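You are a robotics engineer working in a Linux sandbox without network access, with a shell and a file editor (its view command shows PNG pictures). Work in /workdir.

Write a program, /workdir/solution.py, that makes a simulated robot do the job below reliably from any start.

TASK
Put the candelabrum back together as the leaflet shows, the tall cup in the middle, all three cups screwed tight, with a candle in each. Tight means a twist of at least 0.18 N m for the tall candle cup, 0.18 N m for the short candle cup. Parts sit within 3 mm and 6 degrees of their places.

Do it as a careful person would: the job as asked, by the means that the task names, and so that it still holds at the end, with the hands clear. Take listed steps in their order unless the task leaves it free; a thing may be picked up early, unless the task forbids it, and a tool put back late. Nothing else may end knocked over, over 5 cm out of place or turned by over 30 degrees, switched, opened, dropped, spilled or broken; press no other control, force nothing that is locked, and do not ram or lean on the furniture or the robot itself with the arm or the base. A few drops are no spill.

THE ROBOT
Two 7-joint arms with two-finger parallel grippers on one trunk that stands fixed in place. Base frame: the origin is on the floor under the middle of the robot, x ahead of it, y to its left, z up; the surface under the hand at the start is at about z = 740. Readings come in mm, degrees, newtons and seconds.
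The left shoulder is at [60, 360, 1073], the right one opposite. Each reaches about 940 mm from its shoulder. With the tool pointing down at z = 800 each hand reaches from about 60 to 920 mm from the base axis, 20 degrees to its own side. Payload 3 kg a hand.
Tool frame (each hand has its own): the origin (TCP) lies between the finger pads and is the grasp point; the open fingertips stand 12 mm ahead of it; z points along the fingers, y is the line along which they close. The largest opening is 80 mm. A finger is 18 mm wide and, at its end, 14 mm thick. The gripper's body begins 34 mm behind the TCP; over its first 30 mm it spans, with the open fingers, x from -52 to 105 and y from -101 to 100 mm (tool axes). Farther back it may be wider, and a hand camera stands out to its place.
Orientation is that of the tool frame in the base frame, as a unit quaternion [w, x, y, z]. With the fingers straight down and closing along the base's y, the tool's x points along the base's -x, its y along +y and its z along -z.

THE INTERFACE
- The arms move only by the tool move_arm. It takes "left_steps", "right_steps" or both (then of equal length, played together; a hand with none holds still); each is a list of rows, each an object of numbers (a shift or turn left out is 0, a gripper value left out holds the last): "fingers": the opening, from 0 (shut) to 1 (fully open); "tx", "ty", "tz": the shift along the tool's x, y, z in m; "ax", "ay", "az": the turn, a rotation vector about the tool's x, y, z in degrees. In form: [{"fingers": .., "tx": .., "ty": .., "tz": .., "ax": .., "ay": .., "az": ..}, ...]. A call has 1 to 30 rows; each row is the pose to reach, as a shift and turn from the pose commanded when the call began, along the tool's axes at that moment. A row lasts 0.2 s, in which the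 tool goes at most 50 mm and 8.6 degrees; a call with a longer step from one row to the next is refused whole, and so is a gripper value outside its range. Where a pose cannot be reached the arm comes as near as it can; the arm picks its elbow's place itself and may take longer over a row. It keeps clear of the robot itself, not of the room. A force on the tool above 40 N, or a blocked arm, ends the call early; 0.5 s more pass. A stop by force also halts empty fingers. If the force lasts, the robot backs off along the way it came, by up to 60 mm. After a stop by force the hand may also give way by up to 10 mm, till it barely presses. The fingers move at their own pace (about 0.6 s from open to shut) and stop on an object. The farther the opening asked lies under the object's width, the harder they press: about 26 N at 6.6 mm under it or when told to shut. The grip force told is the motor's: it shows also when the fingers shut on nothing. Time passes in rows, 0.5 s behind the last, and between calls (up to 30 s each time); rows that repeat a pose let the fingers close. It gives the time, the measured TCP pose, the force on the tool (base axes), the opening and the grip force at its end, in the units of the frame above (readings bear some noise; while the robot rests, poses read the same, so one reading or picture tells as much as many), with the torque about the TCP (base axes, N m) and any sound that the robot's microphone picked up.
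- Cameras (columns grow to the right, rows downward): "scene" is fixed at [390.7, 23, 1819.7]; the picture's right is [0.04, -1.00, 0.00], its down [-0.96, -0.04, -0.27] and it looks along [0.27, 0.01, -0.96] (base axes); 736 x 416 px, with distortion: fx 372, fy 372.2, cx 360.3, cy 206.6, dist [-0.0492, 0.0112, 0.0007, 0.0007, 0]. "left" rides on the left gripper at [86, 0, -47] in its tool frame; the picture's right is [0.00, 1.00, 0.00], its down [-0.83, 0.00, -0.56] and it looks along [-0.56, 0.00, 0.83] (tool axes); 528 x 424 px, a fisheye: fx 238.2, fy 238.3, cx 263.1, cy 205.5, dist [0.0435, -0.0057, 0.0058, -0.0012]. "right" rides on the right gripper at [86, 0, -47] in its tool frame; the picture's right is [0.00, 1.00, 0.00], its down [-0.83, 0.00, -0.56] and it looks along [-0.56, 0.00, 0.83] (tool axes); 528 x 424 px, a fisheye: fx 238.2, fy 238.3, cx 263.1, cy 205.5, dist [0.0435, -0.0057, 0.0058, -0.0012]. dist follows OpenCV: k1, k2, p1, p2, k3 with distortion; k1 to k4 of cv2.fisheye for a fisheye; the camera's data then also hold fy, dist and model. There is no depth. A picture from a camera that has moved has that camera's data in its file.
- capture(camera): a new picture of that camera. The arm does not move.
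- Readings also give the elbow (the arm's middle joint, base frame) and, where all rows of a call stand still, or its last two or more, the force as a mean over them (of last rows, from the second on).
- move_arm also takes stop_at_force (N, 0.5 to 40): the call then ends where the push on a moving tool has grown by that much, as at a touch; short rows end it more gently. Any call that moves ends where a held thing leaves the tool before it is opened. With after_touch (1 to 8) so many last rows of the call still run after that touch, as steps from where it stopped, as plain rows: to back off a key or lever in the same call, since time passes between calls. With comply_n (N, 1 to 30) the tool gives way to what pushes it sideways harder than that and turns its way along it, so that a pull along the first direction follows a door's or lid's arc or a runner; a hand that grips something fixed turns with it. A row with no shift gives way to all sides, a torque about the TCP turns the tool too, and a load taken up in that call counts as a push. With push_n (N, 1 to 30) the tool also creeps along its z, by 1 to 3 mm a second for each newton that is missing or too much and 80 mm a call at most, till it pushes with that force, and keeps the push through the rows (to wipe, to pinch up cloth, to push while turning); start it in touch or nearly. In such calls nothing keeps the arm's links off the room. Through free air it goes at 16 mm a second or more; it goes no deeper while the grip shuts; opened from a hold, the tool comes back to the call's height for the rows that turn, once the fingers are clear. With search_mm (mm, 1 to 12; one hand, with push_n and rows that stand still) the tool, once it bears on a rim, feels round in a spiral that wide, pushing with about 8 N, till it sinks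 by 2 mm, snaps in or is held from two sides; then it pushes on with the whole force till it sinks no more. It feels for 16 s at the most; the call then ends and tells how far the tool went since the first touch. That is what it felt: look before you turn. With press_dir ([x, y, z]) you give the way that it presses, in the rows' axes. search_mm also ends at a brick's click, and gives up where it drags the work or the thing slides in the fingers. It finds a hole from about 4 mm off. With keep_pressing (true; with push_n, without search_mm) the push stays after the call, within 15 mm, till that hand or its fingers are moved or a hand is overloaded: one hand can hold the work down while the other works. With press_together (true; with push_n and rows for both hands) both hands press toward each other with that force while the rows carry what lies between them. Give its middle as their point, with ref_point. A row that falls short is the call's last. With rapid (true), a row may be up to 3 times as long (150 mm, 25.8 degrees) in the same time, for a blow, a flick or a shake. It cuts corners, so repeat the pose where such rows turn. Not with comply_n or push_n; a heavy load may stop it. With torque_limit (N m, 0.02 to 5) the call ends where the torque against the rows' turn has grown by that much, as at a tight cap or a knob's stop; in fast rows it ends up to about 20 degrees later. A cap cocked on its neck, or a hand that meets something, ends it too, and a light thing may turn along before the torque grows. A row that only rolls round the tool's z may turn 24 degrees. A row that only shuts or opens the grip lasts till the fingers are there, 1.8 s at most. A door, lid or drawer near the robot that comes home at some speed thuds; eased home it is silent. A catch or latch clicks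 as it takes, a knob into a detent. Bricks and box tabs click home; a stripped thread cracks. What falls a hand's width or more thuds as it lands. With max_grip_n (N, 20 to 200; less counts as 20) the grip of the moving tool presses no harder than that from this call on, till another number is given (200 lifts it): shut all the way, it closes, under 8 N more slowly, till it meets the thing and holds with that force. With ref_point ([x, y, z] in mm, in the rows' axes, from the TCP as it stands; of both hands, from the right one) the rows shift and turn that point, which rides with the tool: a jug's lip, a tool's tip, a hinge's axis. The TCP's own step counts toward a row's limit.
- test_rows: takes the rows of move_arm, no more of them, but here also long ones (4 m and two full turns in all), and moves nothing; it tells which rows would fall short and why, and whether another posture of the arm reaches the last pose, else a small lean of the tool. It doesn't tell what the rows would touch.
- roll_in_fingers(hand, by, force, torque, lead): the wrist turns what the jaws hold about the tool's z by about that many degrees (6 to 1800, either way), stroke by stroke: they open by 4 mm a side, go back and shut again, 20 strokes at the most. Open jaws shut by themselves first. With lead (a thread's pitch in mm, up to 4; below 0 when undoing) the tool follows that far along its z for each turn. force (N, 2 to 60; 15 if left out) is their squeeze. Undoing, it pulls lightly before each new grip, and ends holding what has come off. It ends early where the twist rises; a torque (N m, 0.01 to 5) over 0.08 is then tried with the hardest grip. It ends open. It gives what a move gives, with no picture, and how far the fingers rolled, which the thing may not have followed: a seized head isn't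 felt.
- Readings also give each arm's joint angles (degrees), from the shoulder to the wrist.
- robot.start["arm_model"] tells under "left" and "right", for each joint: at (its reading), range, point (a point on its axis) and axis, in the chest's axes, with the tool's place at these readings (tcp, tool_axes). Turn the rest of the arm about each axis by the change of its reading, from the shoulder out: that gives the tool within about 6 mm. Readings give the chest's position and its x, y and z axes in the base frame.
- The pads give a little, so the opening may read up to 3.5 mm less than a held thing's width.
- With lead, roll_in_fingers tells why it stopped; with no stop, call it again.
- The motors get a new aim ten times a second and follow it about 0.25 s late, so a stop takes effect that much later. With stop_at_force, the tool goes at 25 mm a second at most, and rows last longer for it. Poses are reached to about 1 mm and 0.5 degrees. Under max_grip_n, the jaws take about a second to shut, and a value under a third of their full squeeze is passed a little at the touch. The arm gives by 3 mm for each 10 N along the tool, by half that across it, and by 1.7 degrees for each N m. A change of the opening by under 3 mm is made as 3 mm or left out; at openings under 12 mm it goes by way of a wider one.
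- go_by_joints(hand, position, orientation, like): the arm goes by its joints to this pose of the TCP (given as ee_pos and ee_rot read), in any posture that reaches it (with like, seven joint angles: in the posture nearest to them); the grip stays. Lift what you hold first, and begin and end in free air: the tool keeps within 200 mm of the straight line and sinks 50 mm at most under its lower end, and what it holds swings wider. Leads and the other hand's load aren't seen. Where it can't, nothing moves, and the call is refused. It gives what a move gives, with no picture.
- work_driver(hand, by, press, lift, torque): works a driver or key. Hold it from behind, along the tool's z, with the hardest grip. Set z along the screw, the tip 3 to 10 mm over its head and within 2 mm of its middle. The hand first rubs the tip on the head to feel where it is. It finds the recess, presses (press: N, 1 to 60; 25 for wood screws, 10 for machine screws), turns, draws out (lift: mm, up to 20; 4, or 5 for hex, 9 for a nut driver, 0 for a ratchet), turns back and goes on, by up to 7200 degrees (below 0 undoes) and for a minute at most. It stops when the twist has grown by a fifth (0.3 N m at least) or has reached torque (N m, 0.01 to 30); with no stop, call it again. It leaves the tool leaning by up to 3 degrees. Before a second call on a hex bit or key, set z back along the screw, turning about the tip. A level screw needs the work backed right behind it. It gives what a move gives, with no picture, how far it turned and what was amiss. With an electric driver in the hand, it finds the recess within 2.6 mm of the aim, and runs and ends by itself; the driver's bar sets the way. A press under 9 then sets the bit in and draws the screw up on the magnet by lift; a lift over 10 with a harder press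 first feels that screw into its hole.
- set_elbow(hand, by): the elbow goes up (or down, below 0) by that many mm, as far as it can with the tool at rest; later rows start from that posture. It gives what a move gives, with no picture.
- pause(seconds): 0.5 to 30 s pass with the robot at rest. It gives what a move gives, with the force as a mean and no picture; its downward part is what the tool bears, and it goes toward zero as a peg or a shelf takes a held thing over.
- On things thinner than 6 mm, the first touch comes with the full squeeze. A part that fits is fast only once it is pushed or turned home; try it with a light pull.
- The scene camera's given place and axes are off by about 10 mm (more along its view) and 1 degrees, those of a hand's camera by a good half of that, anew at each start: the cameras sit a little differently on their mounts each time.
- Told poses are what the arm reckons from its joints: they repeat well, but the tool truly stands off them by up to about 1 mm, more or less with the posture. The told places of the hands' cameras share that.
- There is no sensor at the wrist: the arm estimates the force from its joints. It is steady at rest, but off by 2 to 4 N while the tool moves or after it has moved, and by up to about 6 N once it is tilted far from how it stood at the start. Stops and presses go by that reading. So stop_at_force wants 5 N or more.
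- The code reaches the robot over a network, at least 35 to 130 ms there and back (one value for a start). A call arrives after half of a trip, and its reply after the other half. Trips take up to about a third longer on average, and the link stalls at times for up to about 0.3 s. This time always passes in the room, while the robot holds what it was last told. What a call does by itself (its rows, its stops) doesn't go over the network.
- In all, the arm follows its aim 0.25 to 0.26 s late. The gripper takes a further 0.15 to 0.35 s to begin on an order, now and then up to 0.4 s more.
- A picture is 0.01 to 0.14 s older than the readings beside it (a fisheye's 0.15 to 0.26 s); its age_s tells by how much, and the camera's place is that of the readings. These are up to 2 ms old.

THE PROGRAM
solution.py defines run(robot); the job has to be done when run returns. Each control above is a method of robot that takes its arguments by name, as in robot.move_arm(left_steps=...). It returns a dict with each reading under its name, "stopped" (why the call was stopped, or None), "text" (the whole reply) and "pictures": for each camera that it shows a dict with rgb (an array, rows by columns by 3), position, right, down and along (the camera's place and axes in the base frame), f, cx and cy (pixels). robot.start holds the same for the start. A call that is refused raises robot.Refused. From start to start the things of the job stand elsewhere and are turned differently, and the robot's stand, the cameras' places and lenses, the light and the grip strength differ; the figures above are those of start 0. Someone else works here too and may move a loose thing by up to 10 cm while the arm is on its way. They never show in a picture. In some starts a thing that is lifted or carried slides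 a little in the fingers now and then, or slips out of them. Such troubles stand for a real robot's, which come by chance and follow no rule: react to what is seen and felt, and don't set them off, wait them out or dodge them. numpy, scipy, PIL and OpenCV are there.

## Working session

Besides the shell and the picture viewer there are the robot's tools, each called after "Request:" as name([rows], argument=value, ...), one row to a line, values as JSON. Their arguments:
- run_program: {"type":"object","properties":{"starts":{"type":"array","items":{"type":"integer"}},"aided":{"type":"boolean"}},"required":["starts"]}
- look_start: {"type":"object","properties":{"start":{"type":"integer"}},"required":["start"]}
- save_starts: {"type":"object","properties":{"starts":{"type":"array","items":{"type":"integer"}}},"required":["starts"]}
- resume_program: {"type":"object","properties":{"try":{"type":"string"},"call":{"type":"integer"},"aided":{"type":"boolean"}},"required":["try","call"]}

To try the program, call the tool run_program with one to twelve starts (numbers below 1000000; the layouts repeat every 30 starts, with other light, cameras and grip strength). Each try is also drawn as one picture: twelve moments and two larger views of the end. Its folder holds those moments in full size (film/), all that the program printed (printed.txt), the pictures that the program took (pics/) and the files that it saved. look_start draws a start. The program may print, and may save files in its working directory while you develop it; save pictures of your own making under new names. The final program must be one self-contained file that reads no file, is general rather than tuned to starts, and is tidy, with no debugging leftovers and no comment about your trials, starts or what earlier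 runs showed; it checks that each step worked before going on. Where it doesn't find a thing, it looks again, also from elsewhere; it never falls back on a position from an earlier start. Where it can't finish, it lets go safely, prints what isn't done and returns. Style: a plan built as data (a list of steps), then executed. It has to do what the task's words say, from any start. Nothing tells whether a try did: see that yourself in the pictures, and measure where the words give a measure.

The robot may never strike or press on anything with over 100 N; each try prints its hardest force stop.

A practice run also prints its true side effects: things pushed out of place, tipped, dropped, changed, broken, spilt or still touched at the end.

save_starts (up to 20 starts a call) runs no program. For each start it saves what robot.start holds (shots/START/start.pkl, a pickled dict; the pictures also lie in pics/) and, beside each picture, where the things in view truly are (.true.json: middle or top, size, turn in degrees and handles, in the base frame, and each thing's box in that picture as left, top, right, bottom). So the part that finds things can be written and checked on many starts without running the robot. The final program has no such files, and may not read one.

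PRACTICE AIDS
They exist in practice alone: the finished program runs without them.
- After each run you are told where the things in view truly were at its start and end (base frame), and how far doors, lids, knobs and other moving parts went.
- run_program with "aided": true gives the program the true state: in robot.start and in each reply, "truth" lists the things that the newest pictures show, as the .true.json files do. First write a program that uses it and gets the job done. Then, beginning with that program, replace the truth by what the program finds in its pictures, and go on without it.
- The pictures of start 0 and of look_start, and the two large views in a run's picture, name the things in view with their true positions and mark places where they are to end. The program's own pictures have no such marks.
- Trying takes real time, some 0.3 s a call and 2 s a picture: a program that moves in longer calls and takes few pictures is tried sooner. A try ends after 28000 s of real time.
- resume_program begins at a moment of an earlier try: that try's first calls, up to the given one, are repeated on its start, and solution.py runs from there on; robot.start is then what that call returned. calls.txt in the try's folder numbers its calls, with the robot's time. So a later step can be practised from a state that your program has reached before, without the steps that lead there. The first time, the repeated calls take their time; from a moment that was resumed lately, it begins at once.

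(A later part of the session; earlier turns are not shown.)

```bash
cd /workdir && ls src dev out | head -80 && wc -l src/*.py && cat src/a_head.py src/b_parts.py
```

```text
dev:
build.py
cam0.py
fake.py
lib0.py
mont.py
prof.py
prof2.py
run_close.py
run_close2.py
run_elbow.py
spy.py
summ.py
t1.py
t2.py
t3.py
t4.py
t5.py
t6.py
t7.py
t8.py
t9.py
tr.py
tv.py
why.py

out:
a.png
b.png
cal010.pkl
room1.pkl
room11.pkl
room12.pkl
room15.pkl
room16.pkl
room20.pkl
room25.pkl
room26.pkl
room29.pkl
room3.pkl
room7.pkl
room9.pkl
scenes0.png
scenes1.png
scenes2.png
scenes3.png
scenes4.png

src:
a_head.py
b_parts.py
c_vision.py
d_room.py
e_arm.py
f_hand.py
g_bench.py
h_lookout.py
i_worker.py
j_plan.py
   82 src/a_head.py
  123 src/b_parts.py
  413 src/c_vision.py
   66 src/d_room.py
  136 src/e_arm.py
  115 src/f_hand.py
  163 src/g_bench.py
  221 src/h_lookout.py
  206 src/i_worker.py
  219 src/j_plan.py
 1744 total
"""Puts the candelabrum together as its leaflet shows.

The hand cameras survey the table, calibrate themselves on what they see and find each part by
fitting its outline. A list of steps is then worked off; every grasp and path is tested against
a model of the arm and the room, and every step is checked by sight or touch.
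Lengths are in mm, angles in degrees, forces in N.
"""
from contextlib import suppress
from dataclasses import dataclass, field, replace

import cv2
import numpy as np
from scipy import ndimage
from scipy.optimize import least_squares
from scipy.spatial import cKDTree
from scipy.spatial.transform import Rotation

TABLE = 740.0
UP = np.array([0.0, 0.0, 1.0])
HANDS = ("left", "right")


class Upset(Exception):
    """Something isn't as expected; the step is to be tried again."""


class NoWay(Upset):
    """The hand has no free way to where it should go."""


class Dropped(Upset):
    """A part has slipped out of the fingers."""

    def __init__(self, part):
        super().__init__(f"the {part.kind.name} slipped out of the fingers")
        self.part = part


class Failed(Exception):
    """A step that can't be finished."""


# ---------------------------------------------------------------- geometry

def turn(vector):
    """The rotation matrix of a rotation vector in degrees."""
    return Rotation.from_rotvec(vector, degrees=True).as_matrix()


def turn_of(matrix):
    return Rotation.from_matrix(matrix).as_rotvec(degrees=True)


def matrix_of(quaternion):
    return Rotation.from_quat(np.roll(quaternion, -1)).as_matrix()


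def heading(yaw):
    return np.array([np.cos(np.radians(yaw)), np.sin(np.radians(yaw)), 0.0])


def yaw_of(vector):
    return float(np.degrees(np.arctan2(vector[1], vector[0])))


def wrap(angle):
    return (angle + 180.0) % 360.0 - 180.0


def apart(a, b):
    """The distance of two points as seen from above."""
    return float(np.hypot(a[0] - b[0], a[1] - b[1]))


def ramp(value, low, high):
    return np.clip((value - low) / (high - low), 0.0, 1.0)


def disc(radius):
    return cv2.getStructuringElement(cv2.MORPH_ELLIPSE, (2 * radius + 1, 2 * radius + 1))


# ---------------------------------------------------------------- the parts

def ring(radius, centre, axis=UP, count=40):
    across = np.cross(axis, [0.0, 1.0, 0.0])
    across /= np.linalg.norm(across)
    angles = np.linspace(0, 2 * np.pi, count, endpoint=False)[:, None]
    return np.asarray(centre) + radius * (np.cos(angles) * across
                                          + np.sin(angles) * np.cross(axis, across))


def lathe(profile, x=0.0):
    """Convex slices of a turned shape with this (radius, height) profile."""
    rings = [ring(r, (x, 0.0, z)) for r, z in profile]
    return [np.vstack(pair) for pair in zip(rings, rings[1:])]


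def tube(radius, path):
    """Convex slices of a bent tube along these (x, z) points."""
    points = np.array([(x, 0.0, z) for x, z in path])
    ways = np.gradient(points, axis=0)
    rings = [ring(radius, p, w / np.linalg.norm(w), 12) for p, w in zip(points, ways)]
    return [np.vstack(pair) for pair in zip(rings, rings[1:])]


@dataclass(eq=False)
class Kind:
    """A part's shape. Its frame has the origin in the middle of its foot and z along its axis."""
    name: str
    stuff: str                  # what it looks like: brass, ruby, wax, marble or steel
    profile: tuple              # (radius, height) from the foot up
    hole: tuple = None          # (radius, height) of the opening that shows from above
    grip: float = 0.0           # how far over its foot the pads take it
    width: float = 0.0          # what the fingers then close on
    tilts: tuple = (0,)         # of its axis in the poses in which it can rest, the likeliest first
    extra: list = field(default_factory=list)

    def __post_init__(self):
        self.slices = lathe(self.profile) + self.extra
        self.points = np.vstack(self.slices)
        self.radius = max(r for r, _ in self.profile)
        self.height = self.profile[-1][1]


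MIDDLE, ONE_SIDE, OTHER_SIDE = 0, 1, -1     # the posts: the rod and the cross arm's two studs
STUD_OUT = 85.0
BRANCH = ((14, 6.3), (22, 6.3), (28, 9.1), (35, 18), (42, 21), (49, 20.1), (56, 13.1), (62, 6.3),
          (67, 5.4), (74, 5.4))

BASE = Kind("marble base", "marble", ((70, 0), (70, 35)), grip=160.0, width=8.0)
ROD = Kind("rod", "steel", ((3.9, 35), (3.9, 107), (3.9, 179)))
STUD = Kind("stud", "steel", ((3.6, 12), (3.6, 27)))
BELL = Kind("bell foot", "brass",
            ((27.7, 0), (27.7, 7.2), (20.7, 11.2), (10.9, 15.8), (11.5, 17.3), (11.5, 20)),
            hole=(4.1, 20), grip=8.5, width=54.6)
STEM = Kind("fluted stem", "brass",
            ((13.7, 0), (13.7, 3.9), (12.2, 6.5), (12.2, 33.5), (13.7, 36.1), (13.7, 40)),
            hole=(4.1, 40), grip=31.0, width=26.2, tilts=(0, 90))
BALL = Kind("ruby glass ball", "ruby", ((10.7, 0), (17.4, 9.3), (17.4, 18.7), (10.7, 28)),
            hole=(4.1, 28), grip=12.0, width=34.9, tilts=(0, 36, 90))
COLLAR = Kind("beaded collar", "brass", ((17.2, 0), (17.6, 8.1), (13.4, 10)),
              hole=(4.1, 9.2), grip=8.5, width=34.7)
ARM = Kind("cross arm", "brass", ((15, 0), (15, 12)), hole=(4.2, 12), grip=8.5, width=29.8,
           extra=[piece for side in (1, -1) for piece in
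                  lathe(((13.1, 0), (13.1, 12)), side * STUD_OUT) + lathe(STUD.profile, side * STUD_OUT)
                  + tube(4.0, [(side * x, z) for x, z in BRANCH])])
SPOOL = Kind("spool neck", "brass",
             ((10.7, 0), (10.7, 2.6), (8.6, 5.5), (8.6, 12.5), (10.7, 15.4), (10.7, 18)),
             hole=(4.0, 18), grip=11.0, width=19.7, tilts=(0, 90))
PAN = Kind("drip pan", "brass", ((23, 0), (24.3, 8.8)), hole=(4.2, 2.9), grip=8.5, width=47.2)
TALL_CUP = Kind("tall candle cup", "brass",
                ((12, 0), (12, 2.9), (8.8, 5.6), (8.8, 20.3), (13.9, 26.4), (13.9, 43.7), (15.5, 44),
                 (15.5, 45)), hole=(11.5, 45), grip=37.0, width=29.7, tilts=(84.5, 0))
SHORT_CUP = Kind("short candle cup", "brass",
                 ((11.8, 0), (11.8, 3.1), (8.6, 5.7), (8.6, 11.3), (13.7, 16.8), (13.7, 34.6),
                  (15.7, 34.9), (15.7, 36)), hole=(11.6, 36), grip=32.0, width=29.1, tilts=(0, 83))
CANDLE = Kind("candle", "wax", ((8.1, 0), (9.8, 3.7), (9.8, 58), (3.8, 66)),
              grip=49.0, width=19.4, tilts=(0, 90))

FINISHED = Kind("room for the finished candelabrum", "brass", ((110, 0), (110, 235)))

CUPS = (TALL_CUP, SHORT_CUP)
INVENTORY = {BASE: 1, BELL: 1, STEM: 1, BALL: 1, COLLAR: 1, ARM: 1, SPOOL: 1,
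             PAN: 3, TALL_CUP: 1, SHORT_CUP: 2, CANDLE: 3}


@dataclass(eq=False)
class Part:
    kind: Kind
    pos: np.ndarray
    rot: np.ndarray = field(default_factory=lambda: np.eye(3))
    state: str = "loose"        # loose, lost, held or fitted
    moves: int = 0              # how often it has come to rest anew
    tumbled: bool = False       # whether it may lie otherwise than it did

    def at(self, points):
        """Points of the part's own frame in the base frame."""
        return self.pos + np.asarray(points, float) @ self.rot.T

    @property
    def middle(self):
        return self.at((0, 0, self.kind.height / 2))

    @property
    def tilts(self):
        """The tilts in which it may be resting."""
        tilt = np.degrees(np.arccos(self.rot[2, 2].clip(-1, 1)))
        return self.kind.tilts if self.tumbled else [min(self.kind.tilts, key=lambda t: abs(t - tilt))]

    @property
    def span(self):
        """The heights of its lowest and highest points."""
        heights = self.at(self.kind.points)[:, 2]
        return heights.min(), heights.max()


def resting(kind, middle, yaw=0.0, tilt=0.0, floor=TABLE):
    """A part that rests on a level floor, its top tilted toward yaw."""
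    rot = turn(yaw * UP) @ turn((0, tilt, 0))
    pos = np.array([middle[0], middle[1], 0.0]) - rot[:, 2] * kind.height / 2
    pos[2] = floor - (kind.points @ rot[2]).min()
    return Part(kind, pos, rot)
```

```bash
cd /workdir && cat src/c_vision.py
```

```text
# ---------------------------------------------------------------- pictures

def finger_boxes(opening):
    """Both fingers as boxes (low corner, high corner) in the tool frame."""
    boxes = []
    for side in (1, -1):
        for half, inner, outer, back, front in ((9, 0, 14, -8, 12), (10, 4, 21, -20, -8),
                                                (11, 8, 27, -34, -20)):
            low, high = sorted((side * (opening / 2 + inner), side * (opening / 2 + outer)))
            boxes.append(((-half, low, back), (half, high, front)))
    return boxes


PALM_BOX = ((-24, -102, -92), (24, 102, -34))


class Eye:
    """A hand camera's own errors: of its place on the mount and of its colours."""

    def __init__(self):
        self.fix = np.zeros(6)      # shift and turn, in the camera's axes
        self.tint = None            # the table's colour as this camera shows it
        self.sightings = []         # (view, mark, height, pixel), to calibrate on


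class View:
    """One picture of a hand camera."""

    def __init__(self, eye, picture, tool_pos, tool_rot, opening, load=None):
        self.eye, self.lens, self.load = eye, picture, load
        self.rgb = np.asarray(picture["rgb"], np.float32)
        self.told_pos = np.array(picture["position"], float)
        self.told_axes = np.array([picture[k] for k in ("right", "down", "along")], float).T
        self.tool_pos, self.tool_rot, self.opening = tool_pos, tool_rot, opening
        self.maps = {}

    def pose(self, fix=None):
        fix = self.eye.fix if fix is None else fix
        return self.told_pos + self.told_axes @ fix[:3], self.told_axes @ turn(fix[3:])

    def bend(self, angle):
        k, square = self.lens["dist"], angle * angle
        return angle * (1 + square * (k[0] + square * (k[1] + square * (k[2] + square * k[3]))))

    def project(self, points, fix=None):
        origin, axes = self.pose(fix)
        local = (np.asarray(points) - origin) @ axes
        off = np.hypot(local[..., 0], local[..., 1]) + 1e-9
        scale = self.bend(np.minimum(np.arctan2(off, local[..., 2]), 1.5)) / off
        return np.stack([self.lens["cx"] + self.lens["f"] * scale * local[..., 0],
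                         self.lens["cy"] + self.lens["fy"] * scale * local[..., 1]], -1)

    def rays(self, pixels):
        x = (pixels[..., 0] - self.lens["cx"]) / self.lens["f"]
        y = (pixels[..., 1] - self.lens["cy"]) / self.lens["fy"]
        off = np.hypot(x, y) + 1e-9
        angle = off
        for _ in range(5):
            angle = angle * off / self.bend(angle)
        local = np.stack([x / off * np.sin(angle), y / off * np.sin(angle), np.cos(angle)], -1)
        return local @ self.pose()[1].T

    def on_level(self, pixel, z):
        origin, ray = self.pose()[0], self.rays(np.asarray(pixel, float))
        return origin + ray * (z - origin[2]) / min(ray[2], -1e-3)

    def scale(self, point):
        """Pixels to the mm at this point."""
        return self.lens["f"] / np.linalg.norm(point - self.pose()[0])

    def usable(self):
        """Where the picture shows the room, and not the gripper, its load or the lens's rim."""
        if "usable" not in self.maps:
            rows, columns = self.rgb.shape[:2]
            pixels = np.dstack(np.meshgrid(np.arange(0.5, columns, 2), np.arange(0.5, rows, 2)))
            rays = self.rays(pixels)
            free = rays @ self.pose()[1][:, 2] > np.cos(1.03)
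            origin = (self.pose()[0] - self.tool_pos) @ self.tool_rot
            inverse = 1.0 / (rays @ self.tool_rot + 1e-9)
            for low, high in finger_boxes(self.opening) + [PALM_BOX]:
                a, b = (np.array(low) - origin) * inverse, (np.array(high) - origin) * inverse
                free &= np.minimum(a, b).max(-1).clip(0) > np.maximum(a, b).min(-1)
            free = cv2.erode(free.astype(np.uint8), disc(2), borderValue=0)
            free = cv2.resize(free, (columns, rows), interpolation=cv2.INTER_NEAREST)
            self.maps["usable"] = free & (1 - self.cover([self.load], 6)) if self.load else free
        return self.maps["usable"]

    def shows(self, points):
        return sample(self.usable(), self.project(points)) > 0

    def table_pixels(self):
        grid = np.mgrid[380:860:10, -300:520:10, TABLE:TABLE + 1].reshape(3, -1).T
        return self.project(grid[self.shows(grid)])

    def table_tint(self):
        logs = np.log(sample(self.rgb, self.table_pixels()) + 4)
        return np.median(logs - logs.mean(1, keepdims=True), 0)

    def tones(self):
        """Yellowness, greenness and brightness as log ratios; the table's hue is zero."""
        if "tones" not in self.maps:
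            red, green, blue = cv2.split(np.log(cv2.GaussianBlur(self.rgb, (0, 0), 0.7) + 4)
                                         - self.eye.tint.astype(np.float32))
            self.maps["tones"] = red - blue, green - (red + blue) / 2, (red + green + blue) / 3
        return self.maps["tones"]

    def warmth(self):
        """Yellowness with the part taken out that comes from shade; the table's is zero."""
        yellow, _, bright = self.tones()
        warm = yellow + 0.14 * bright
        return warm - np.median(sample(warm, self.table_pixels()))

    def likeness(self, stuff):
        """A map that drops by about 1 where a thing of this stuff ends."""
        if stuff not in self.maps:
            yellow, green, bright = self.tones()
            if stuff == "brass":
                glare = ramp(self.rgb[..., 0], 215, 245)
                like = np.maximum(ramp(yellow, 0.35, 0.8) * ramp(green + 0.15 * yellow, -0.12, 0.02), glare)
            elif stuff == "ruby":
                like = ramp(-green, 0.08, 0.3)
            elif stuff == "wax":
                like = np.where(yellow < 0.6, yellow.clip(-0.2, 0.4) / 0.2 + bright / 0.8, bright / 0.8)
            elif stuff == "marble":
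                like = green.clip(-0.05, 0.2) / 0.1 + yellow.clip(-0.1, 0.2) / 0.3
            else:
                like = -bright / 0.5 - yellow
            self.maps[stuff] = like.astype(np.float32)
        return self.maps[stuff]

    def colours(self):
        """Linear colours with the hue stressed, in which edges are pinned down."""
        if "colours" not in self.maps:
            red, green, blue = cv2.split(cv2.GaussianBlur(self.rgb, (0, 0), 0.6)
                                         * np.exp(-self.eye.tint).astype(np.float32))
            self.maps["colours"] = cv2.merge([red - blue, 1.5 * (green - (red + blue) / 2),
                                              (red + green + blue) / 6])
        return self.maps["colours"]

    def patches(self, stuff):
        """A mask of what may be a part of this stuff."""
        yellow, green, _ = self.tones()
        if stuff == "wax":
            yellow = cv2.GaussianBlur(yellow, (0, 0), 1.0)
            width = int(16 * self.scale(self.on_level((self.lens["cx"], 120), TABLE + 50))) + 3
            strong = cv2.dilate((yellow > 0.55).astype(np.uint8), disc(3))
            mask = (cv2.morphologyEx(yellow, cv2.MORPH_TOPHAT, disc(width)) > 0.11) & (strong == 0)
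            mask = cv2.morphologyEx(mask.astype(np.uint8), cv2.MORPH_OPEN, disc(2))
        elif stuff == "marble":
            mask = (cv2.GaussianBlur(green, (0, 0), 2.0) > 0.045) & (yellow < 0.3)
            mask = cv2.morphologyEx(mask.astype(np.uint8), cv2.MORPH_OPEN, disc(2))
            mask = cv2.morphologyEx(mask, cv2.MORPH_CLOSE, disc(7))
        else:
            mask = (self.likeness(stuff) > 0.5).astype(np.uint8)
        return ndimage.binary_fill_holes(mask).astype(np.uint8) * self.usable()

    def cover(self, parts, grow=0):
        """A mask of where these parts show."""
        mask = np.zeros(self.rgb.shape[:2], np.uint8)
        for part in parts:
            draw(mask, [self.project(part.at(piece)) for piece in part.kind.slices])
        return cv2.dilate(mask, disc(grow)) if grow else mask


def sample(image, pixels):
    """The image at these pixels; zero outside it."""
    flat = np.ascontiguousarray(pixels, np.float32).reshape(-1, 2)
    if not len(flat):
        return np.zeros(pixels.shape[:-1] + image.shape[2:], image.dtype)
    padded = np.resize(flat, (-(-len(flat) // 256), 256, 2))
    values = cv2.remap(image, padded, None, cv2.INTER_LINEAR).reshape(-1, *image.shape[2:])
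    return values[:len(flat)].reshape(pixels.shape[:-1] + image.shape[2:])


def draw(mask, pieces):
    for pixels in pieces:
        cv2.fillConvexPoly(mask, cv2.convexHull(np.round(pixels * 16).astype(np.int32)), 1, shift=4)


# ---------------------------------------------------------------- fitting outlines

def outline(view, part):
    """Points on the part that bound it in this view, with their outward normals in the picture."""
    points = part.at(part.kind.points)
    pixels = view.project(points)
    corner = pixels.min(0) - 3
    size = pixels.max(0) + 3 - corner
    zoom = float(np.clip(400 / size.max(), 2, 8))
    mask = np.zeros(np.ceil(size[::-1] * zoom).astype(int), np.uint8)
    cuts = np.cumsum([len(piece) for piece in part.kind.slices])[:-1]
    draw(mask, np.split((pixels - corner) * zoom, cuts))
    line = max(cv2.findContours(mask, cv2.RETR_EXTERNAL, cv2.CHAIN_APPROX_NONE)[0], key=len)
    line = ndimage.gaussian_filter1d(line[:, 0] / zoom + corner, 0.5 * zoom, axis=0, mode="wrap")
    way = np.roll(line, -int(zoom), 0) - np.roll(line, int(zoom), 0)
    every = max(int(1.5 * zoom), len(line) // 160)
    line, way = line[::every], way[::every]
    normals = way[:, ::-1] * (-1, 1) / (np.linalg.norm(way, axis=1, keepdims=True) + 1e-9)
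    origin = view.pose()[0]
    nearest = np.linalg.norm(line[:, None] - pixels[None, ::2], axis=2).argmin(1) * 2
    depth = np.linalg.norm(points[nearest] - origin, axis=1, keepdims=True)
    return origin + view.rays(line) * depth, normals


def hole_outline(view, part):
    radius, height = part.kind.hole
    points = part.at(ring(radius, (0, 0, height)))
    pixels = view.project(points)
    way = np.roll(pixels, -1, 0) - np.roll(pixels, 1, 0)
    normals = way[:, ::-1] * (-1, 1) / (np.linalg.norm(way, axis=1, keepdims=True) + 1e-9)
    return points, normals * np.sign(((pixels - pixels.mean(0)) * normals).sum())


def find_edges(view, stuff, pixels, normals, reach):
    """How far out along each normal the stuff's edge lies, and how clear it is (0 to 1)."""
    steps = np.arange(-reach - 1.5, reach + 1.6, 0.5)
    spots = pixels[:, None] + normals[:, None] * steps[:, None]
    colours = sample(view.colours(), spots)
    sharp = np.linalg.norm(colours[:, 4:-2] - colours[:, 2:-4], axis=2)
    if stuff == "steel":
        clear = ramp(np.linalg.norm(colours[:, 6:] - colours[:, :-6], axis=2), 2, 12)
    else:
        like = sample(view.likeness(stuff), spots)
        clear = ramp(like[:, :-6] - like[:, 6:], 0.1, 0.7)
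    steps = steps[3:-3]
    merit = clear * sharp
    best = (merit * np.exp(-0.7 * (steps / reach) ** 2)).argmax(1)
    near = np.abs(steps - steps[best, None]) < 1.1
    weights = near * merit ** 2 + 1e-9
    return (weights * steps).sum(1) / weights.sum(1), clear[np.arange(len(best)), best]


def measure(view, part, reach, hidden=None):
    """Outline points, normals, edge offsets and clearness for what this view shows of the part."""
    lines = [(part.kind.stuff, *outline(view, part))]
    if part.kind.hole and (part.state != "fitted" or part.kind in CUPS):
        toward = view.pose()[0] - part.middle
        facing = part.rot[:, 2] @ toward / np.linalg.norm(toward)
        if facing * part.kind.hole[0] * view.scale(part.middle) > 3.0:
            lines.append(("hole", *hole_outline(view, part)))
    found = []
    for stuff, points, normals in lines:
        pixels = view.project(points)
        keep = sample(view.usable(), pixels) > 0
        if hidden is not None and stuff != "hole":
            keep &= sample(hidden, pixels + normals) == 0
        found.append((points[keep], normals[keep],
                      *find_edges(view, stuff, pixels[keep], normals[keep], reach)))
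    return [np.concatenate(column) for column in zip(*found)]


def shifts(*ways, doubt=30.0):
    """Freedoms of a fit: (shift and turn for one unit, how many units it may be off)."""
    return [(np.r_[way, 0, 0, 0], doubt) for way in ways]


def turns(*axes, doubt=30.0):
    return [(np.r_[0, 0, 0, axis], doubt) for axis in axes]


def on_table(part):
    """The freedoms of a part that rests on the table."""
    round_from_above = abs(part.rot[2, 2]) > 0.9 and not part.kind.extra
    return shifts((1, 0, 0), (0, 1, 0)) + ([] if round_from_above else turns(UP))


def fit(part, views, freedoms=None, reaches=(8, 4, 2), hidden=None):
    """Moves a copy of the part till its outline lies on the pictures' edges.

    Returns the copy and the share of its visible outline that the pictures bear out.
    """
    freedoms = freedoms or on_table(part)
    ways = np.array([way for way, _ in freedoms], float)
    stiffness = np.diag([doubt ** -2.0 for _, doubt in freedoms])
    hidden = hidden or {}
    moved = np.zeros(len(ways))
    for reach in reaches:
        slopes, offsets, weights = [], [], []
        for view in views:
            points, normals, offset, clear = measure(view, part, reach, hidden.get(view))
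            flows = ways[:, None, :3] + np.cross(np.radians(ways[:, None, 3:]), points - part.middle)
            change = (view.project(points + 0.1 * flows) - view.project(points)) / 0.1
            slopes.append((change * normals).sum(2).T)
            offsets.append(offset)
            weights.append(clear)
        slopes, offsets, weights = map(np.concatenate, (slopes, offsets, weights))
        if len(offsets) < 12:
            return part, 0.0
        step = np.zeros(len(ways))
        for spread in reach * np.array([1.0, 0.6, 0.4, 0.3, 0.3]):
            trust = weights / (1 + ((offsets - slopes @ step) / spread) ** 2) ** 2
            step = np.linalg.solve(slopes.T @ (trust[:, None] * slopes) + stiffness,
                                   slopes.T @ (trust * offsets) - stiffness @ moved)
        moved += step
        shift, spin = step @ ways[:, :3], turn(step @ ways[:, 3:])
        part = replace(part, pos=part.middle + shift + spin @ (part.pos - part.middle),
                       rot=spin @ part.rot)
    return part, float(np.mean(weights * np.exp(-((offsets - slopes @ step) / 1.2) ** 2)))


def blobs(view, stuff, known=()):
    """Patches of this stuff that no known part explains.

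    Each is (middle pixel, area in pixels, the two pixels at the ends of its long axis).
    """
    mask = view.patches(stuff) & (1 - view.cover(known, 2))
    count, labels, stats, middles = cv2.connectedComponentsWithStats(mask)
    found = []
    for index in range(1, count):
        if stats[index, cv2.CC_STAT_AREA] >= 40:
            pixels = np.argwhere(labels == index)[:, ::-1] - middles[index]
            spread, axes = np.linalg.eigh(pixels.T @ pixels / len(pixels))
            half = axes[:, 1] * np.sqrt(spread[1])
            found.append((middles[index], len(pixels), (middles[index] - half, middles[index] + half)))
    return found


def seeing(views, part):
    """The views that show the part well."""
    points = part.at(part.kind.points[::7])
    return [view for view in views if view.shows(points).mean() > 0.8
            and view.pose()[0][2] - part.middle[2] > 0.6 * apart(view.pose()[0], part.middle)]


def candidates(kind, tilts, views, known):
    """Poses in which such a part may rest in these views, as (support, part), the best first."""
    guesses = []
    for view in views:
        for middle, area, ends in blobs(view, kind.stuff, known):
            for tilt in tilts:
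                z = resting(kind, (0, 0), 0, tilt).middle[2]
                place = view.on_level(middle, z)
                if not (280 < place[0] < 1050 and -480 < place[1] < 750):
                    continue
                yaw = yaw_of(view.on_level(ends[1], z) - view.on_level(ends[0], z))
                for way in ((yaw, yaw + 180) if 0 < tilt < 180 else (yaw if kind.extra else 0,)):
                    part = resting(kind, place, way, tilt)
                    misfit = abs(np.log(area / (view.cover([part]).sum() + 1.0)))
                    if misfit < 0.75:
                        guesses.append((misfit, part))
    tried, found = [], []
    hidden = {view: view.cover(known, 1) for view in views}
    for _, part in sorted(guesses, key=lambda guess: guess[0]):
        if any(apart(part.middle, other.middle) < 0.4 * kind.radius + 4
               and part.rot[:, 2] @ other.rot[:, 2] > 0.9 for other in tried):
            continue
        tried.append(part)
        good = seeing(views, part)
        if len(good) >= min(2, len(views)):
            part, support = fit(part, good, reaches=(12, 6, 3, 2) if kind is BASE else (6, 3, 2),
                                hidden=hidden)
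            found.append((support, part))
            tried.append(part)
    return sorted(found, key=lambda entry: -entry[0])


# ---------------------------------------------------------------- calibrating

def calibrate(eye, free_heights=False):
    """Finds the camera's true place on the hand from marks that it saw from several poses."""
    sightings = eye.sightings
    marks = {mark: index for index, mark in enumerate({s[1]: 0 for s in sightings})}
    which = np.array([marks[s[1]] for s in sightings])
    heights = np.array([s[2] for s in sightings])
    pixels = np.array([s[3] for s in sightings])
    groups = {view: np.array([s[0] is view for s in sightings]) for view, *_ in sightings}
    places = np.array([view.on_level(pixel, z) for view, _, z, pixel in sightings])
    doubts = np.array([np.hypot(0.3, 0.3 * s[0].scale(p)) for s, p in zip(sightings, places)])
    first = np.array([places[which == index].mean(0) for index in range(len(marks))])
    first[:, 2] = 0.0

    def errors(values):
        fix, spots = values[:6], values[6:].reshape(-1, 3)
        points = spots[which] + heights[:, None] * UP
        seen = np.empty_like(pixels)
        for view, group in groups.items():
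            seen[group] = view.project(points[group], fix)
        return np.r_[((seen - pixels) / doubts[:, None]).ravel(), fix / (8, 8, 8, 1, 1, 1),
                     spots[:, 2] / (6.0 if free_heights else 0.2)]

    eye.fix = least_squares(errors, np.r_[eye.fix, first.ravel()], loss="cauchy", f_scale=2.0,
                            max_nfev=25).x[:6]
    for view in groups:
        view.maps.pop("usable", None)


def calibrate_roughly(eye, views):
    """A first calibration on the middles of small brass patches."""
    marks = []
    for view in views:
        for middle, area, _ in blobs(view, "brass"):
            place = view.on_level(middle, TABLE + 12)
            size = np.sqrt(area) / view.scale(place)
            whole = view.shows(place + ring(0.8 * size, (0, 0, 0), count=12)).all()
            if whole and 14 < size < 60:
                mark = next((m for m in marks if apart(m[0][0], place) < 22), None)
                if mark is None:
                    marks.append([(place, view, middle)])
                else:
                    mark.append((place, view, middle))
    eye.sightings = [(view, index, TABLE + 12, pixel) for index, mark in enumerate(marks)
                     if len(mark) >= 3 for _, view, pixel in mark]
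    if len(eye.sightings) >= 9:
        calibrate(eye, free_heights=True)
    eye.sightings = []


def note_sighting(view, part, hidden):
    """Keeps the pixel at which this view shows the part, for calibrating."""
    seen, support = fit(part, [view], reaches=(4, 2, 2), hidden={view: hidden})
    if support > 0.6:
        view.eye.sightings.append((view, (part, part.moves), seen.middle[2], view.project(seen.middle)))
```

```bash
cd /workdir && cat src/d_room.py src/e_arm.py src/f_hand.py
```

```text
# ---------------------------------------------------------------- the room

class Room:
    """What stands on and around the table besides the parts, as maps of the distance to it."""
    CELL, CORNER, SIZE = 2.5, np.array([200.0, -600.0]), (400, 580)
    LOW_HEIGHT = 32.0           # of racks and trays
    LEAN = 0.42                 # how far a propped-up leaflet recedes for each mm of height

    def __init__(self, views, parts):
        x, y = np.indices(self.SIZE) * self.CELL + self.CORNER[:, None, None]
        cells = np.dstack([x, y, np.full(self.SIZE, TABLE)])
        seen, bare, bright = np.zeros((3, *self.SIZE))
        for view in views:
            pixels = view.project(cells)
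            yellow, green, warm = (sample(cv2.GaussianBlur(tone, (0, 0), 1.0), pixels)
                                   for tone in (*view.tones()[:2], view.warmth()))
            rays = cells - view.pose()[0]
            steep = ramp(-rays[..., 2] / np.linalg.norm(rays, axis=2), 0.35, 0.7)
            weight = steep * sample(view.usable() & (1 - view.cover(parts, 3)), pixels)
            seen += weight
            bare += weight * ((warm < 0.1) & (np.abs(green) < 0.06))
            bright += weight * (yellow > 0.5)
        to_part = np.min([np.hypot(x - cx, y - cy) - radius for part in parts
                          for cx, cy, radius, _ in columns(part)], 0)
        labels, _ = ndimage.label(opened((bare > 0.3 * seen) | ((seen < 0.5) & (to_part < 30)), 2))
        table = labels == np.bincount(labels[labels > 0]).argmax()
        coloured = cv2.dilate(opened(~table & (bright > 0.6 * seen), 3).astype(np.uint8), disc(4)) > 0
        labels, _ = ndimage.label(opened(~table & ~coloured, 5) & (x > 370))
        large = np.bincount(labels.ravel()) * self.CELL ** 2 > 120 ** 2
        tall = ndimage.binary_fill_holes(large[labels] & (labels > 0))
        self.wall = float(np.median(np.where(table, y, 0).max(1)[(x[:, 0] > 420) & (x[:, 0] < 800)]))
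        self.masks = opened(~table & ~tall, 5) & (x > 370), tall & (y < self.wall - 25), ~table
        self.low, self.leaning, self.edge = (
            ndimage.distance_transform_edt(~mask).astype(np.float32) * self.CELL for mask in self.masks)

    def lookup(self, distances, points):
        index = np.round((points[..., :2] - self.CORNER) / self.CELL).astype(int)
        return distances[index[..., 0].clip(0, self.SIZE[0] - 1), index[..., 1].clip(0, self.SIZE[1] - 1)]

    def distance(self, points):
        height = points[..., 2] - TABLE
        low = np.hypot(self.lookup(self.low, points), (height - self.LOW_HEIGHT).clip(0))
        drawn_back = points - self.LEAN * height[..., None] * np.array([1.0, 0.0, 0.0])
        return np.minimum(np.minimum(low, 0.9 * self.lookup(self.leaning, drawn_back)),
                          self.wall - points[..., 1])


def opened(mask, radius):
    return cv2.morphologyEx(mask.astype(np.uint8), cv2.MORPH_OPEN, disc(radius)) > 0


def columns(part):
    """Upright cylinders (x, y, radius, top) that enclose the part."""
    kind = part.kind
    if abs(part.rot[2, 2]) < 0.9 and not kind.extra:
        heights = np.linspace(0.3 * kind.radius, kind.height - 0.3 * kind.radius, 6)
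        spine = part.at(heights[:, None] * UP)
        return np.c_[spine[:, :2], np.full(6, kind.radius + 1), spine[:, 2] + kind.radius]
    found = []
    for piece in kind.slices:
        points = part.at(piece)
        middle = points[:, :2].mean(0)
        found.append([*middle, np.linalg.norm(points[:, :2] - middle, axis=1).max(), points[:, 2].max()])
    return np.array(found)


# ---------------------------------------------------------------- the arms
# A pose is (x, y, z, yaw, pitch): the fingers close along a level line, and lean toward yaw by
# pitch. Yaw isn't wrapped, so it also tells which way the wrist is wound.

def tool_axes(poses):
    yaw, pitch = np.radians(poses[..., 3:4]), np.radians(poses[..., 4:5])
    ahead = np.concatenate([np.cos(yaw), np.sin(yaw), 0 * yaw], -1)
    return np.stack([-np.cos(pitch) * ahead - np.sin(pitch) * UP, np.cross(UP, ahead),
                     np.sin(pitch) * ahead - np.cos(pitch) * UP], -1)


def raised(pose, by):
    return pose + np.array([0.0, 0.0, by, 0.0, 0.0])


def between(waypoints, step=14.0, spin=7.0):
    """Poses along the straight legs through these waypoints, without the first."""
    legs = []
    for a, b in zip(waypoints, waypoints[1:]):
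        count = max(np.linalg.norm(b[:3] - a[:3]) / step, np.linalg.norm(b[3:] - a[3:]) / spin, 1)
        legs.append(np.linspace(a, b, int(np.ceil(count)) + 1)[1:])
    return np.vstack(legs)


def finger_balls(opening):
    """Balls (x, y, z, radius with a margin) that cover the fingers, in the tool frame."""
    return np.array([(x, side * (opening / 2 + out), z, 5.5) for side in (1, -1) for x in (-6, 0, 6)
                     for out, z in ((3, 9), (11, 9), (11, 0), (17, -10), (23, -22), (23, -30))])


PALM_BALLS = np.array(
    [(x, y, -45, 17) for x in (-13, 0, 13) for y in np.linspace(-90, 90, 13)]
    + [(0, y, z, 31) for y in np.linspace(-78, 78, 7) for z in (-68, -95)]
    + [(-43, y, z, 14) for y in (-8, 8) for z in (-49, -61, -73)]
    + [(45, 0, -77, 14), (60, 0, -70, 14), (90, 0, -54, 25)]
    + [(0, y, -128, 40) for y in (-62, 62)] + [(0, 0, z, 58) for z in (-130, -170, -210, -250)], float)


class Arm:
    """The kinematics of one arm."""

    def __init__(self, name, start):
        model, chest = start["arm_model"][name], np.array(start["chest axes"], float)
        self.inward = -1.0 if name == "left" else 1.0
        self.first = np.array(model["at"], float)
        self.points = np.array(start["chest position"]) + np.array(model["point"]) @ chest
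        self.axes = np.array(model["axis"]) @ chest
        self.axes /= np.linalg.norm(self.axes, axis=1, keepdims=True)
        self.tcp = np.array(start[name + "_ee_pos"], float)
        self.rot = matrix_of(start[name + "_ee_rot"])
        self.shoulder = self.points[0]
        self.limits = np.array(model["range"], float) + (6, -6)
        self.limits[3] = 41, 172
        self.limits[4] = -70, 70

    def chain(self, angles):
        """Points on the joints' axes, these axes, the TCP and the tool's axes, for many postures."""
        rot, shift = np.eye(3), np.zeros((len(angles), 3))
        points, axes = [], []
        for point, axis, angle in zip(self.points, self.axes, np.radians(angles - self.first).T):
            points.append(rot @ point + shift)
            cross = np.cross(np.eye(3), axis)
            rot = rot @ (np.eye(3) + np.sin(angle)[:, None, None] * cross
                         + (1 - np.cos(angle))[:, None, None] * (cross @ cross))
            axes.append(rot @ axis)
            shift = points[-1] - rot @ point
        return np.stack(points, 1), np.stack(axes, 1), rot @ self.tcp + shift, rot @ self.rot

    def improve(self, angles, poses, locked=()):
        """The least change of the joints toward these poses, and what they missed them by."""
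        points, axes, tcp, rot = self.chain(angles)
        miss = np.c_[poses[:, :3] - tcp, 150 * np.cross(rot, tool_axes(poses), axis=1).sum(2)]
        slopes = np.concatenate([np.cross(axes, tcp[:, None] - points), 300 * axes], 2)
        slopes[:, list(locked)] = 0.0
        step = np.linalg.solve(slopes @ slopes.transpose(0, 2, 1) + 30 * np.eye(7),
                               slopes @ miss[..., None])[..., 0]
        step /= np.maximum(1, np.abs(step).max(1, keepdims=True) / 0.35)
        return angles + np.degrees(step), np.linalg.norm(miss, axis=1)

    def solve(self, poses):
        """The usual postures for these poses, and which of them the arm reaches with room to spare.

        In them the elbow is up, and the upper arm never points outward.
        """
        flange = poses[:, :3] - 207 * tool_axes(poses)[..., 2] - self.shoulder
        bearing = np.degrees(np.arctan2(flange[:, 1], flange[:, 0]))
        angles = np.tile([0.0, 10.0, 0.0, 115.0, 0.0, 55.0, 0.0], (len(poses), 1))
        angles[:, 0] = (bearing * self.inward).clip(3) * self.inward * np.sign(self.axes[0, 2])
        angles[:, 6] = (poses[:, 3] - bearing) * np.sign(self.axes[6, 2])
        for _ in range(16):
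            angles, miss = self.improve(angles, poses, locked=[0])
            angles[:, 3] = angles[:, 3].clip(33, 178)
        within = (angles > self.limits[:, 0]) & (angles < self.limits[:, 1])
        return angles, within.all(1) & (miss < 1.5)

    def follow(self, angles, pose):
        """The posture that the robot itself takes for a pose close by; it drifts from the usual one."""
        for _ in range(2):
            angles = self.improve(angles[None], pose[None])[0][0]
        return angles

    def has_drifted(self, angles, usual):
        """Whether the elbow is far from its usual place, or sticks out to the side more than usual."""
        now, meant = self.chain(np.array([angles, usual]))[0][:, 3] - self.shoulder
        return np.linalg.norm(now - meant) > 70 or -self.inward * now[1] > max(48, 12 - self.inward * meant[1])

    def link_balls(self, angles):
        """Balls that cover the wrist, the forearm and the elbow in these postures."""
        points, axes, tcp, rot = self.chain(angles)
        wrist, elbow = points[:, 5], points[:, 3]
        back = axes[:, 4] * np.sign(((elbow - wrist) * axes[:, 4]).sum(1, keepdims=True))
        side = axes[:, 5] * self.inward * np.sign(self.axes[5, 1])
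        middles = [(wrist + tcp - 207 * rot[..., 2]) / 2] + [
            wrist + along * back + out * side
            for along, out in ((0, 0), (0, 72), (65, 80), (130, 72), (195, 40), (260, 0), (340, 0))]
        middles += [elbow + 58 * axes[:, 3], elbow - 58 * axes[:, 3]]
        radii = np.tile([68.0, 72, 76, 72, 70, 75, 80, 85, 62, 62], (len(angles), 1))
        return np.dstack([np.stack(middles, 1), radii])

    def within_reach(self, pose):
        """The pose, shifted level if the arm would have to stretch or fold up for it."""
        flange = pose[:3] - 207 * tool_axes(pose)[:, 2] - self.shoulder
        out = np.hypot(*flange[:2])
        wanted = np.clip(out, 340 if flange[2] < 170 else 290, 84 + np.sqrt(700 ** 2 - flange[2] ** 2))
        return pose + np.r_[flange[:2] / out * (wanted - out), 0, 0, 0]


def distance_to(cylinders, points):
    """How far each point is from the nearest of these upright cylinders."""
    nearest = np.full(points.shape[:-1], 500.0)
    for x, y, radius, top in cylinders:
        aside = np.hypot(points[..., 0] - x, points[..., 1] - y) - radius
        nearest = np.minimum(nearest, np.hypot(aside.clip(0), (points[..., 2] - top).clip(0)))
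    return nearest


SPARE = 16.0                    # how much wider than a part the fingers open for it


class Hand:
    """One arm with its gripper and camera."""

    def __init__(self, robot, reading, name):
        self.robot, self.reading, self.name = robot, reading, name
        self.arm, self.eye = Arm(name, robot.start), Eye()
        self.held = None            # the part in the fingers
        self.hold = None            # a copy of that part, placed in the tool frame

    @property
    def pos(self):
        return np.array(self.reading[self.name + "_ee_pos"], float)

    @property
    def rot(self):
        return matrix_of(self.reading[self.name + "_ee_rot"])

    @property
    def angles(self):
        return np.array(self.reading[self.name + "_joint angles"], float)

    @property
    def opening(self):
        return float(self.reading[self.name + "_gripper_width"])

    @property
    def pose(self):
        rot = self.rot
        yaw = yaw_of(np.cross(rot[:, 1], UP))
        wound = yaw_of(self.pos - self.arm.shoulder) + self.angles[6] * np.sign(self.arm.axes[6, 2])
        pitch = np.degrees(np.arctan2(rot[:, 2] @ heading(yaw), -rot[2, 2]))
        return np.r_[self.pos, wound + wrap(yaw - wound), pitch]

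    def call(self, control, **arguments):
        """Runs one of the robot's controls; tells why it stopped, if it did."""
        try:
            self.reading.update(getattr(self.robot, control)(**arguments))
        except self.robot.Refused as refusal:
            raise Upset(f"the robot refused: {refusal}") from refusal
        if self.held and self.opening < 0.4 * self.held.kind.width:
            raise Dropped(self.let_slip())
        return self.reading["stopped"]

    def rows(self, rows, **options):
        return self.call("move_arm", **{self.name + "_steps": rows}, **options)

    def move(self, *waypoints, pace=36.0, opening=None, **options):
        """Goes along straight legs, so many mm to a row; tells why it stopped, if it did."""
        poses = between([self.pose, *np.repeat(waypoints, 2, axis=0)], pace, 7.5)
        fingers = {} if opening is None else {"fingers": min(1.0, opening / 80)}
        for batch in np.array_split(poses, -(-len(poses) // 26)):
            steps = np.c_[(batch[:, :3] - self.pos) @ self.rot / 1000, turn_of(self.rot.T @ tool_axes(batch))]
            stop = self.rows([dict(zip(("tx", "ty", "tz", "ax", "ay", "az"), step), **fingers)
                              for step in steps.tolist()], **options)
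            if stop:
                return stop
        return None

    def go(self, *waypoints, **options):
        """A move through free air."""
        stop = self.move(*waypoints, **options)
        if stop:
            raise Upset(f"the {self.name} hand was stopped on its way: {stop}")

    def lower(self, pose, force, pace=4.0):
        """Goes slowly toward the pose till it touches something; tells how far it fell short."""
        self.move(pose, pace=pace, stop_at_force=force)
        return self.pos[2] - pose[2]

    def take_posture(self, angles):
        """Swings the elbow round while the tool stays where it is."""
        stop = self.call("go_by_joints", hand=self.name, position=self.pos.tolist(),
                         orientation=list(self.reading[self.name + "_ee_rot"]), like=angles.tolist())
        if stop:
            raise Upset(f"the {self.name} arm was stopped: {stop}")

    def grip(self, opening):
        self.rows([{"fingers": float(min(1.0, opening / 80))}])

    def look(self):
        picture = self.robot.capture(camera=self.name)["pictures"][self.name]
        return View(self.eye, picture, self.pos, self.rot, self.opening, self.held and self.carried())

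    def carried(self):
        """The held part where it is now."""
        return replace(self.hold, pos=self.pos + self.rot @ self.hold.pos, rot=self.rot @ self.hold.rot)

    def let_slip(self):
        """Notes that the held part is gone from the fingers; returns it."""
        part, self.held, self.hold = self.held, None, None
        below = resting(part.kind, self.pos)
        part.pos, part.rot, part.state, part.tumbled = below.pos, below.rot, "lost", True
        return part

    def release(self):
        """Opens the fingers; returns the part that they held."""
        part, carried = self.held, self.carried()
        self.held = self.hold = None
        part.pos, part.rot, part.state = carried.pos, carried.rot, "loose"
        part.moves += 1
        self.grip(part.kind.width + SPARE)
        return part


def hold_of(part, pose):
    """The part in the tool frame once the fingers have shut on it at this pose, and centred it."""
    axes = tool_axes(pose)
    hold = replace(part, pos=(part.pos - pose[:3]) @ axes, rot=axes.T @ part.rot, state="held")
    hold.pos[1] -= hold.at((0, 0, part.kind.grip))[1]
    return hold
```

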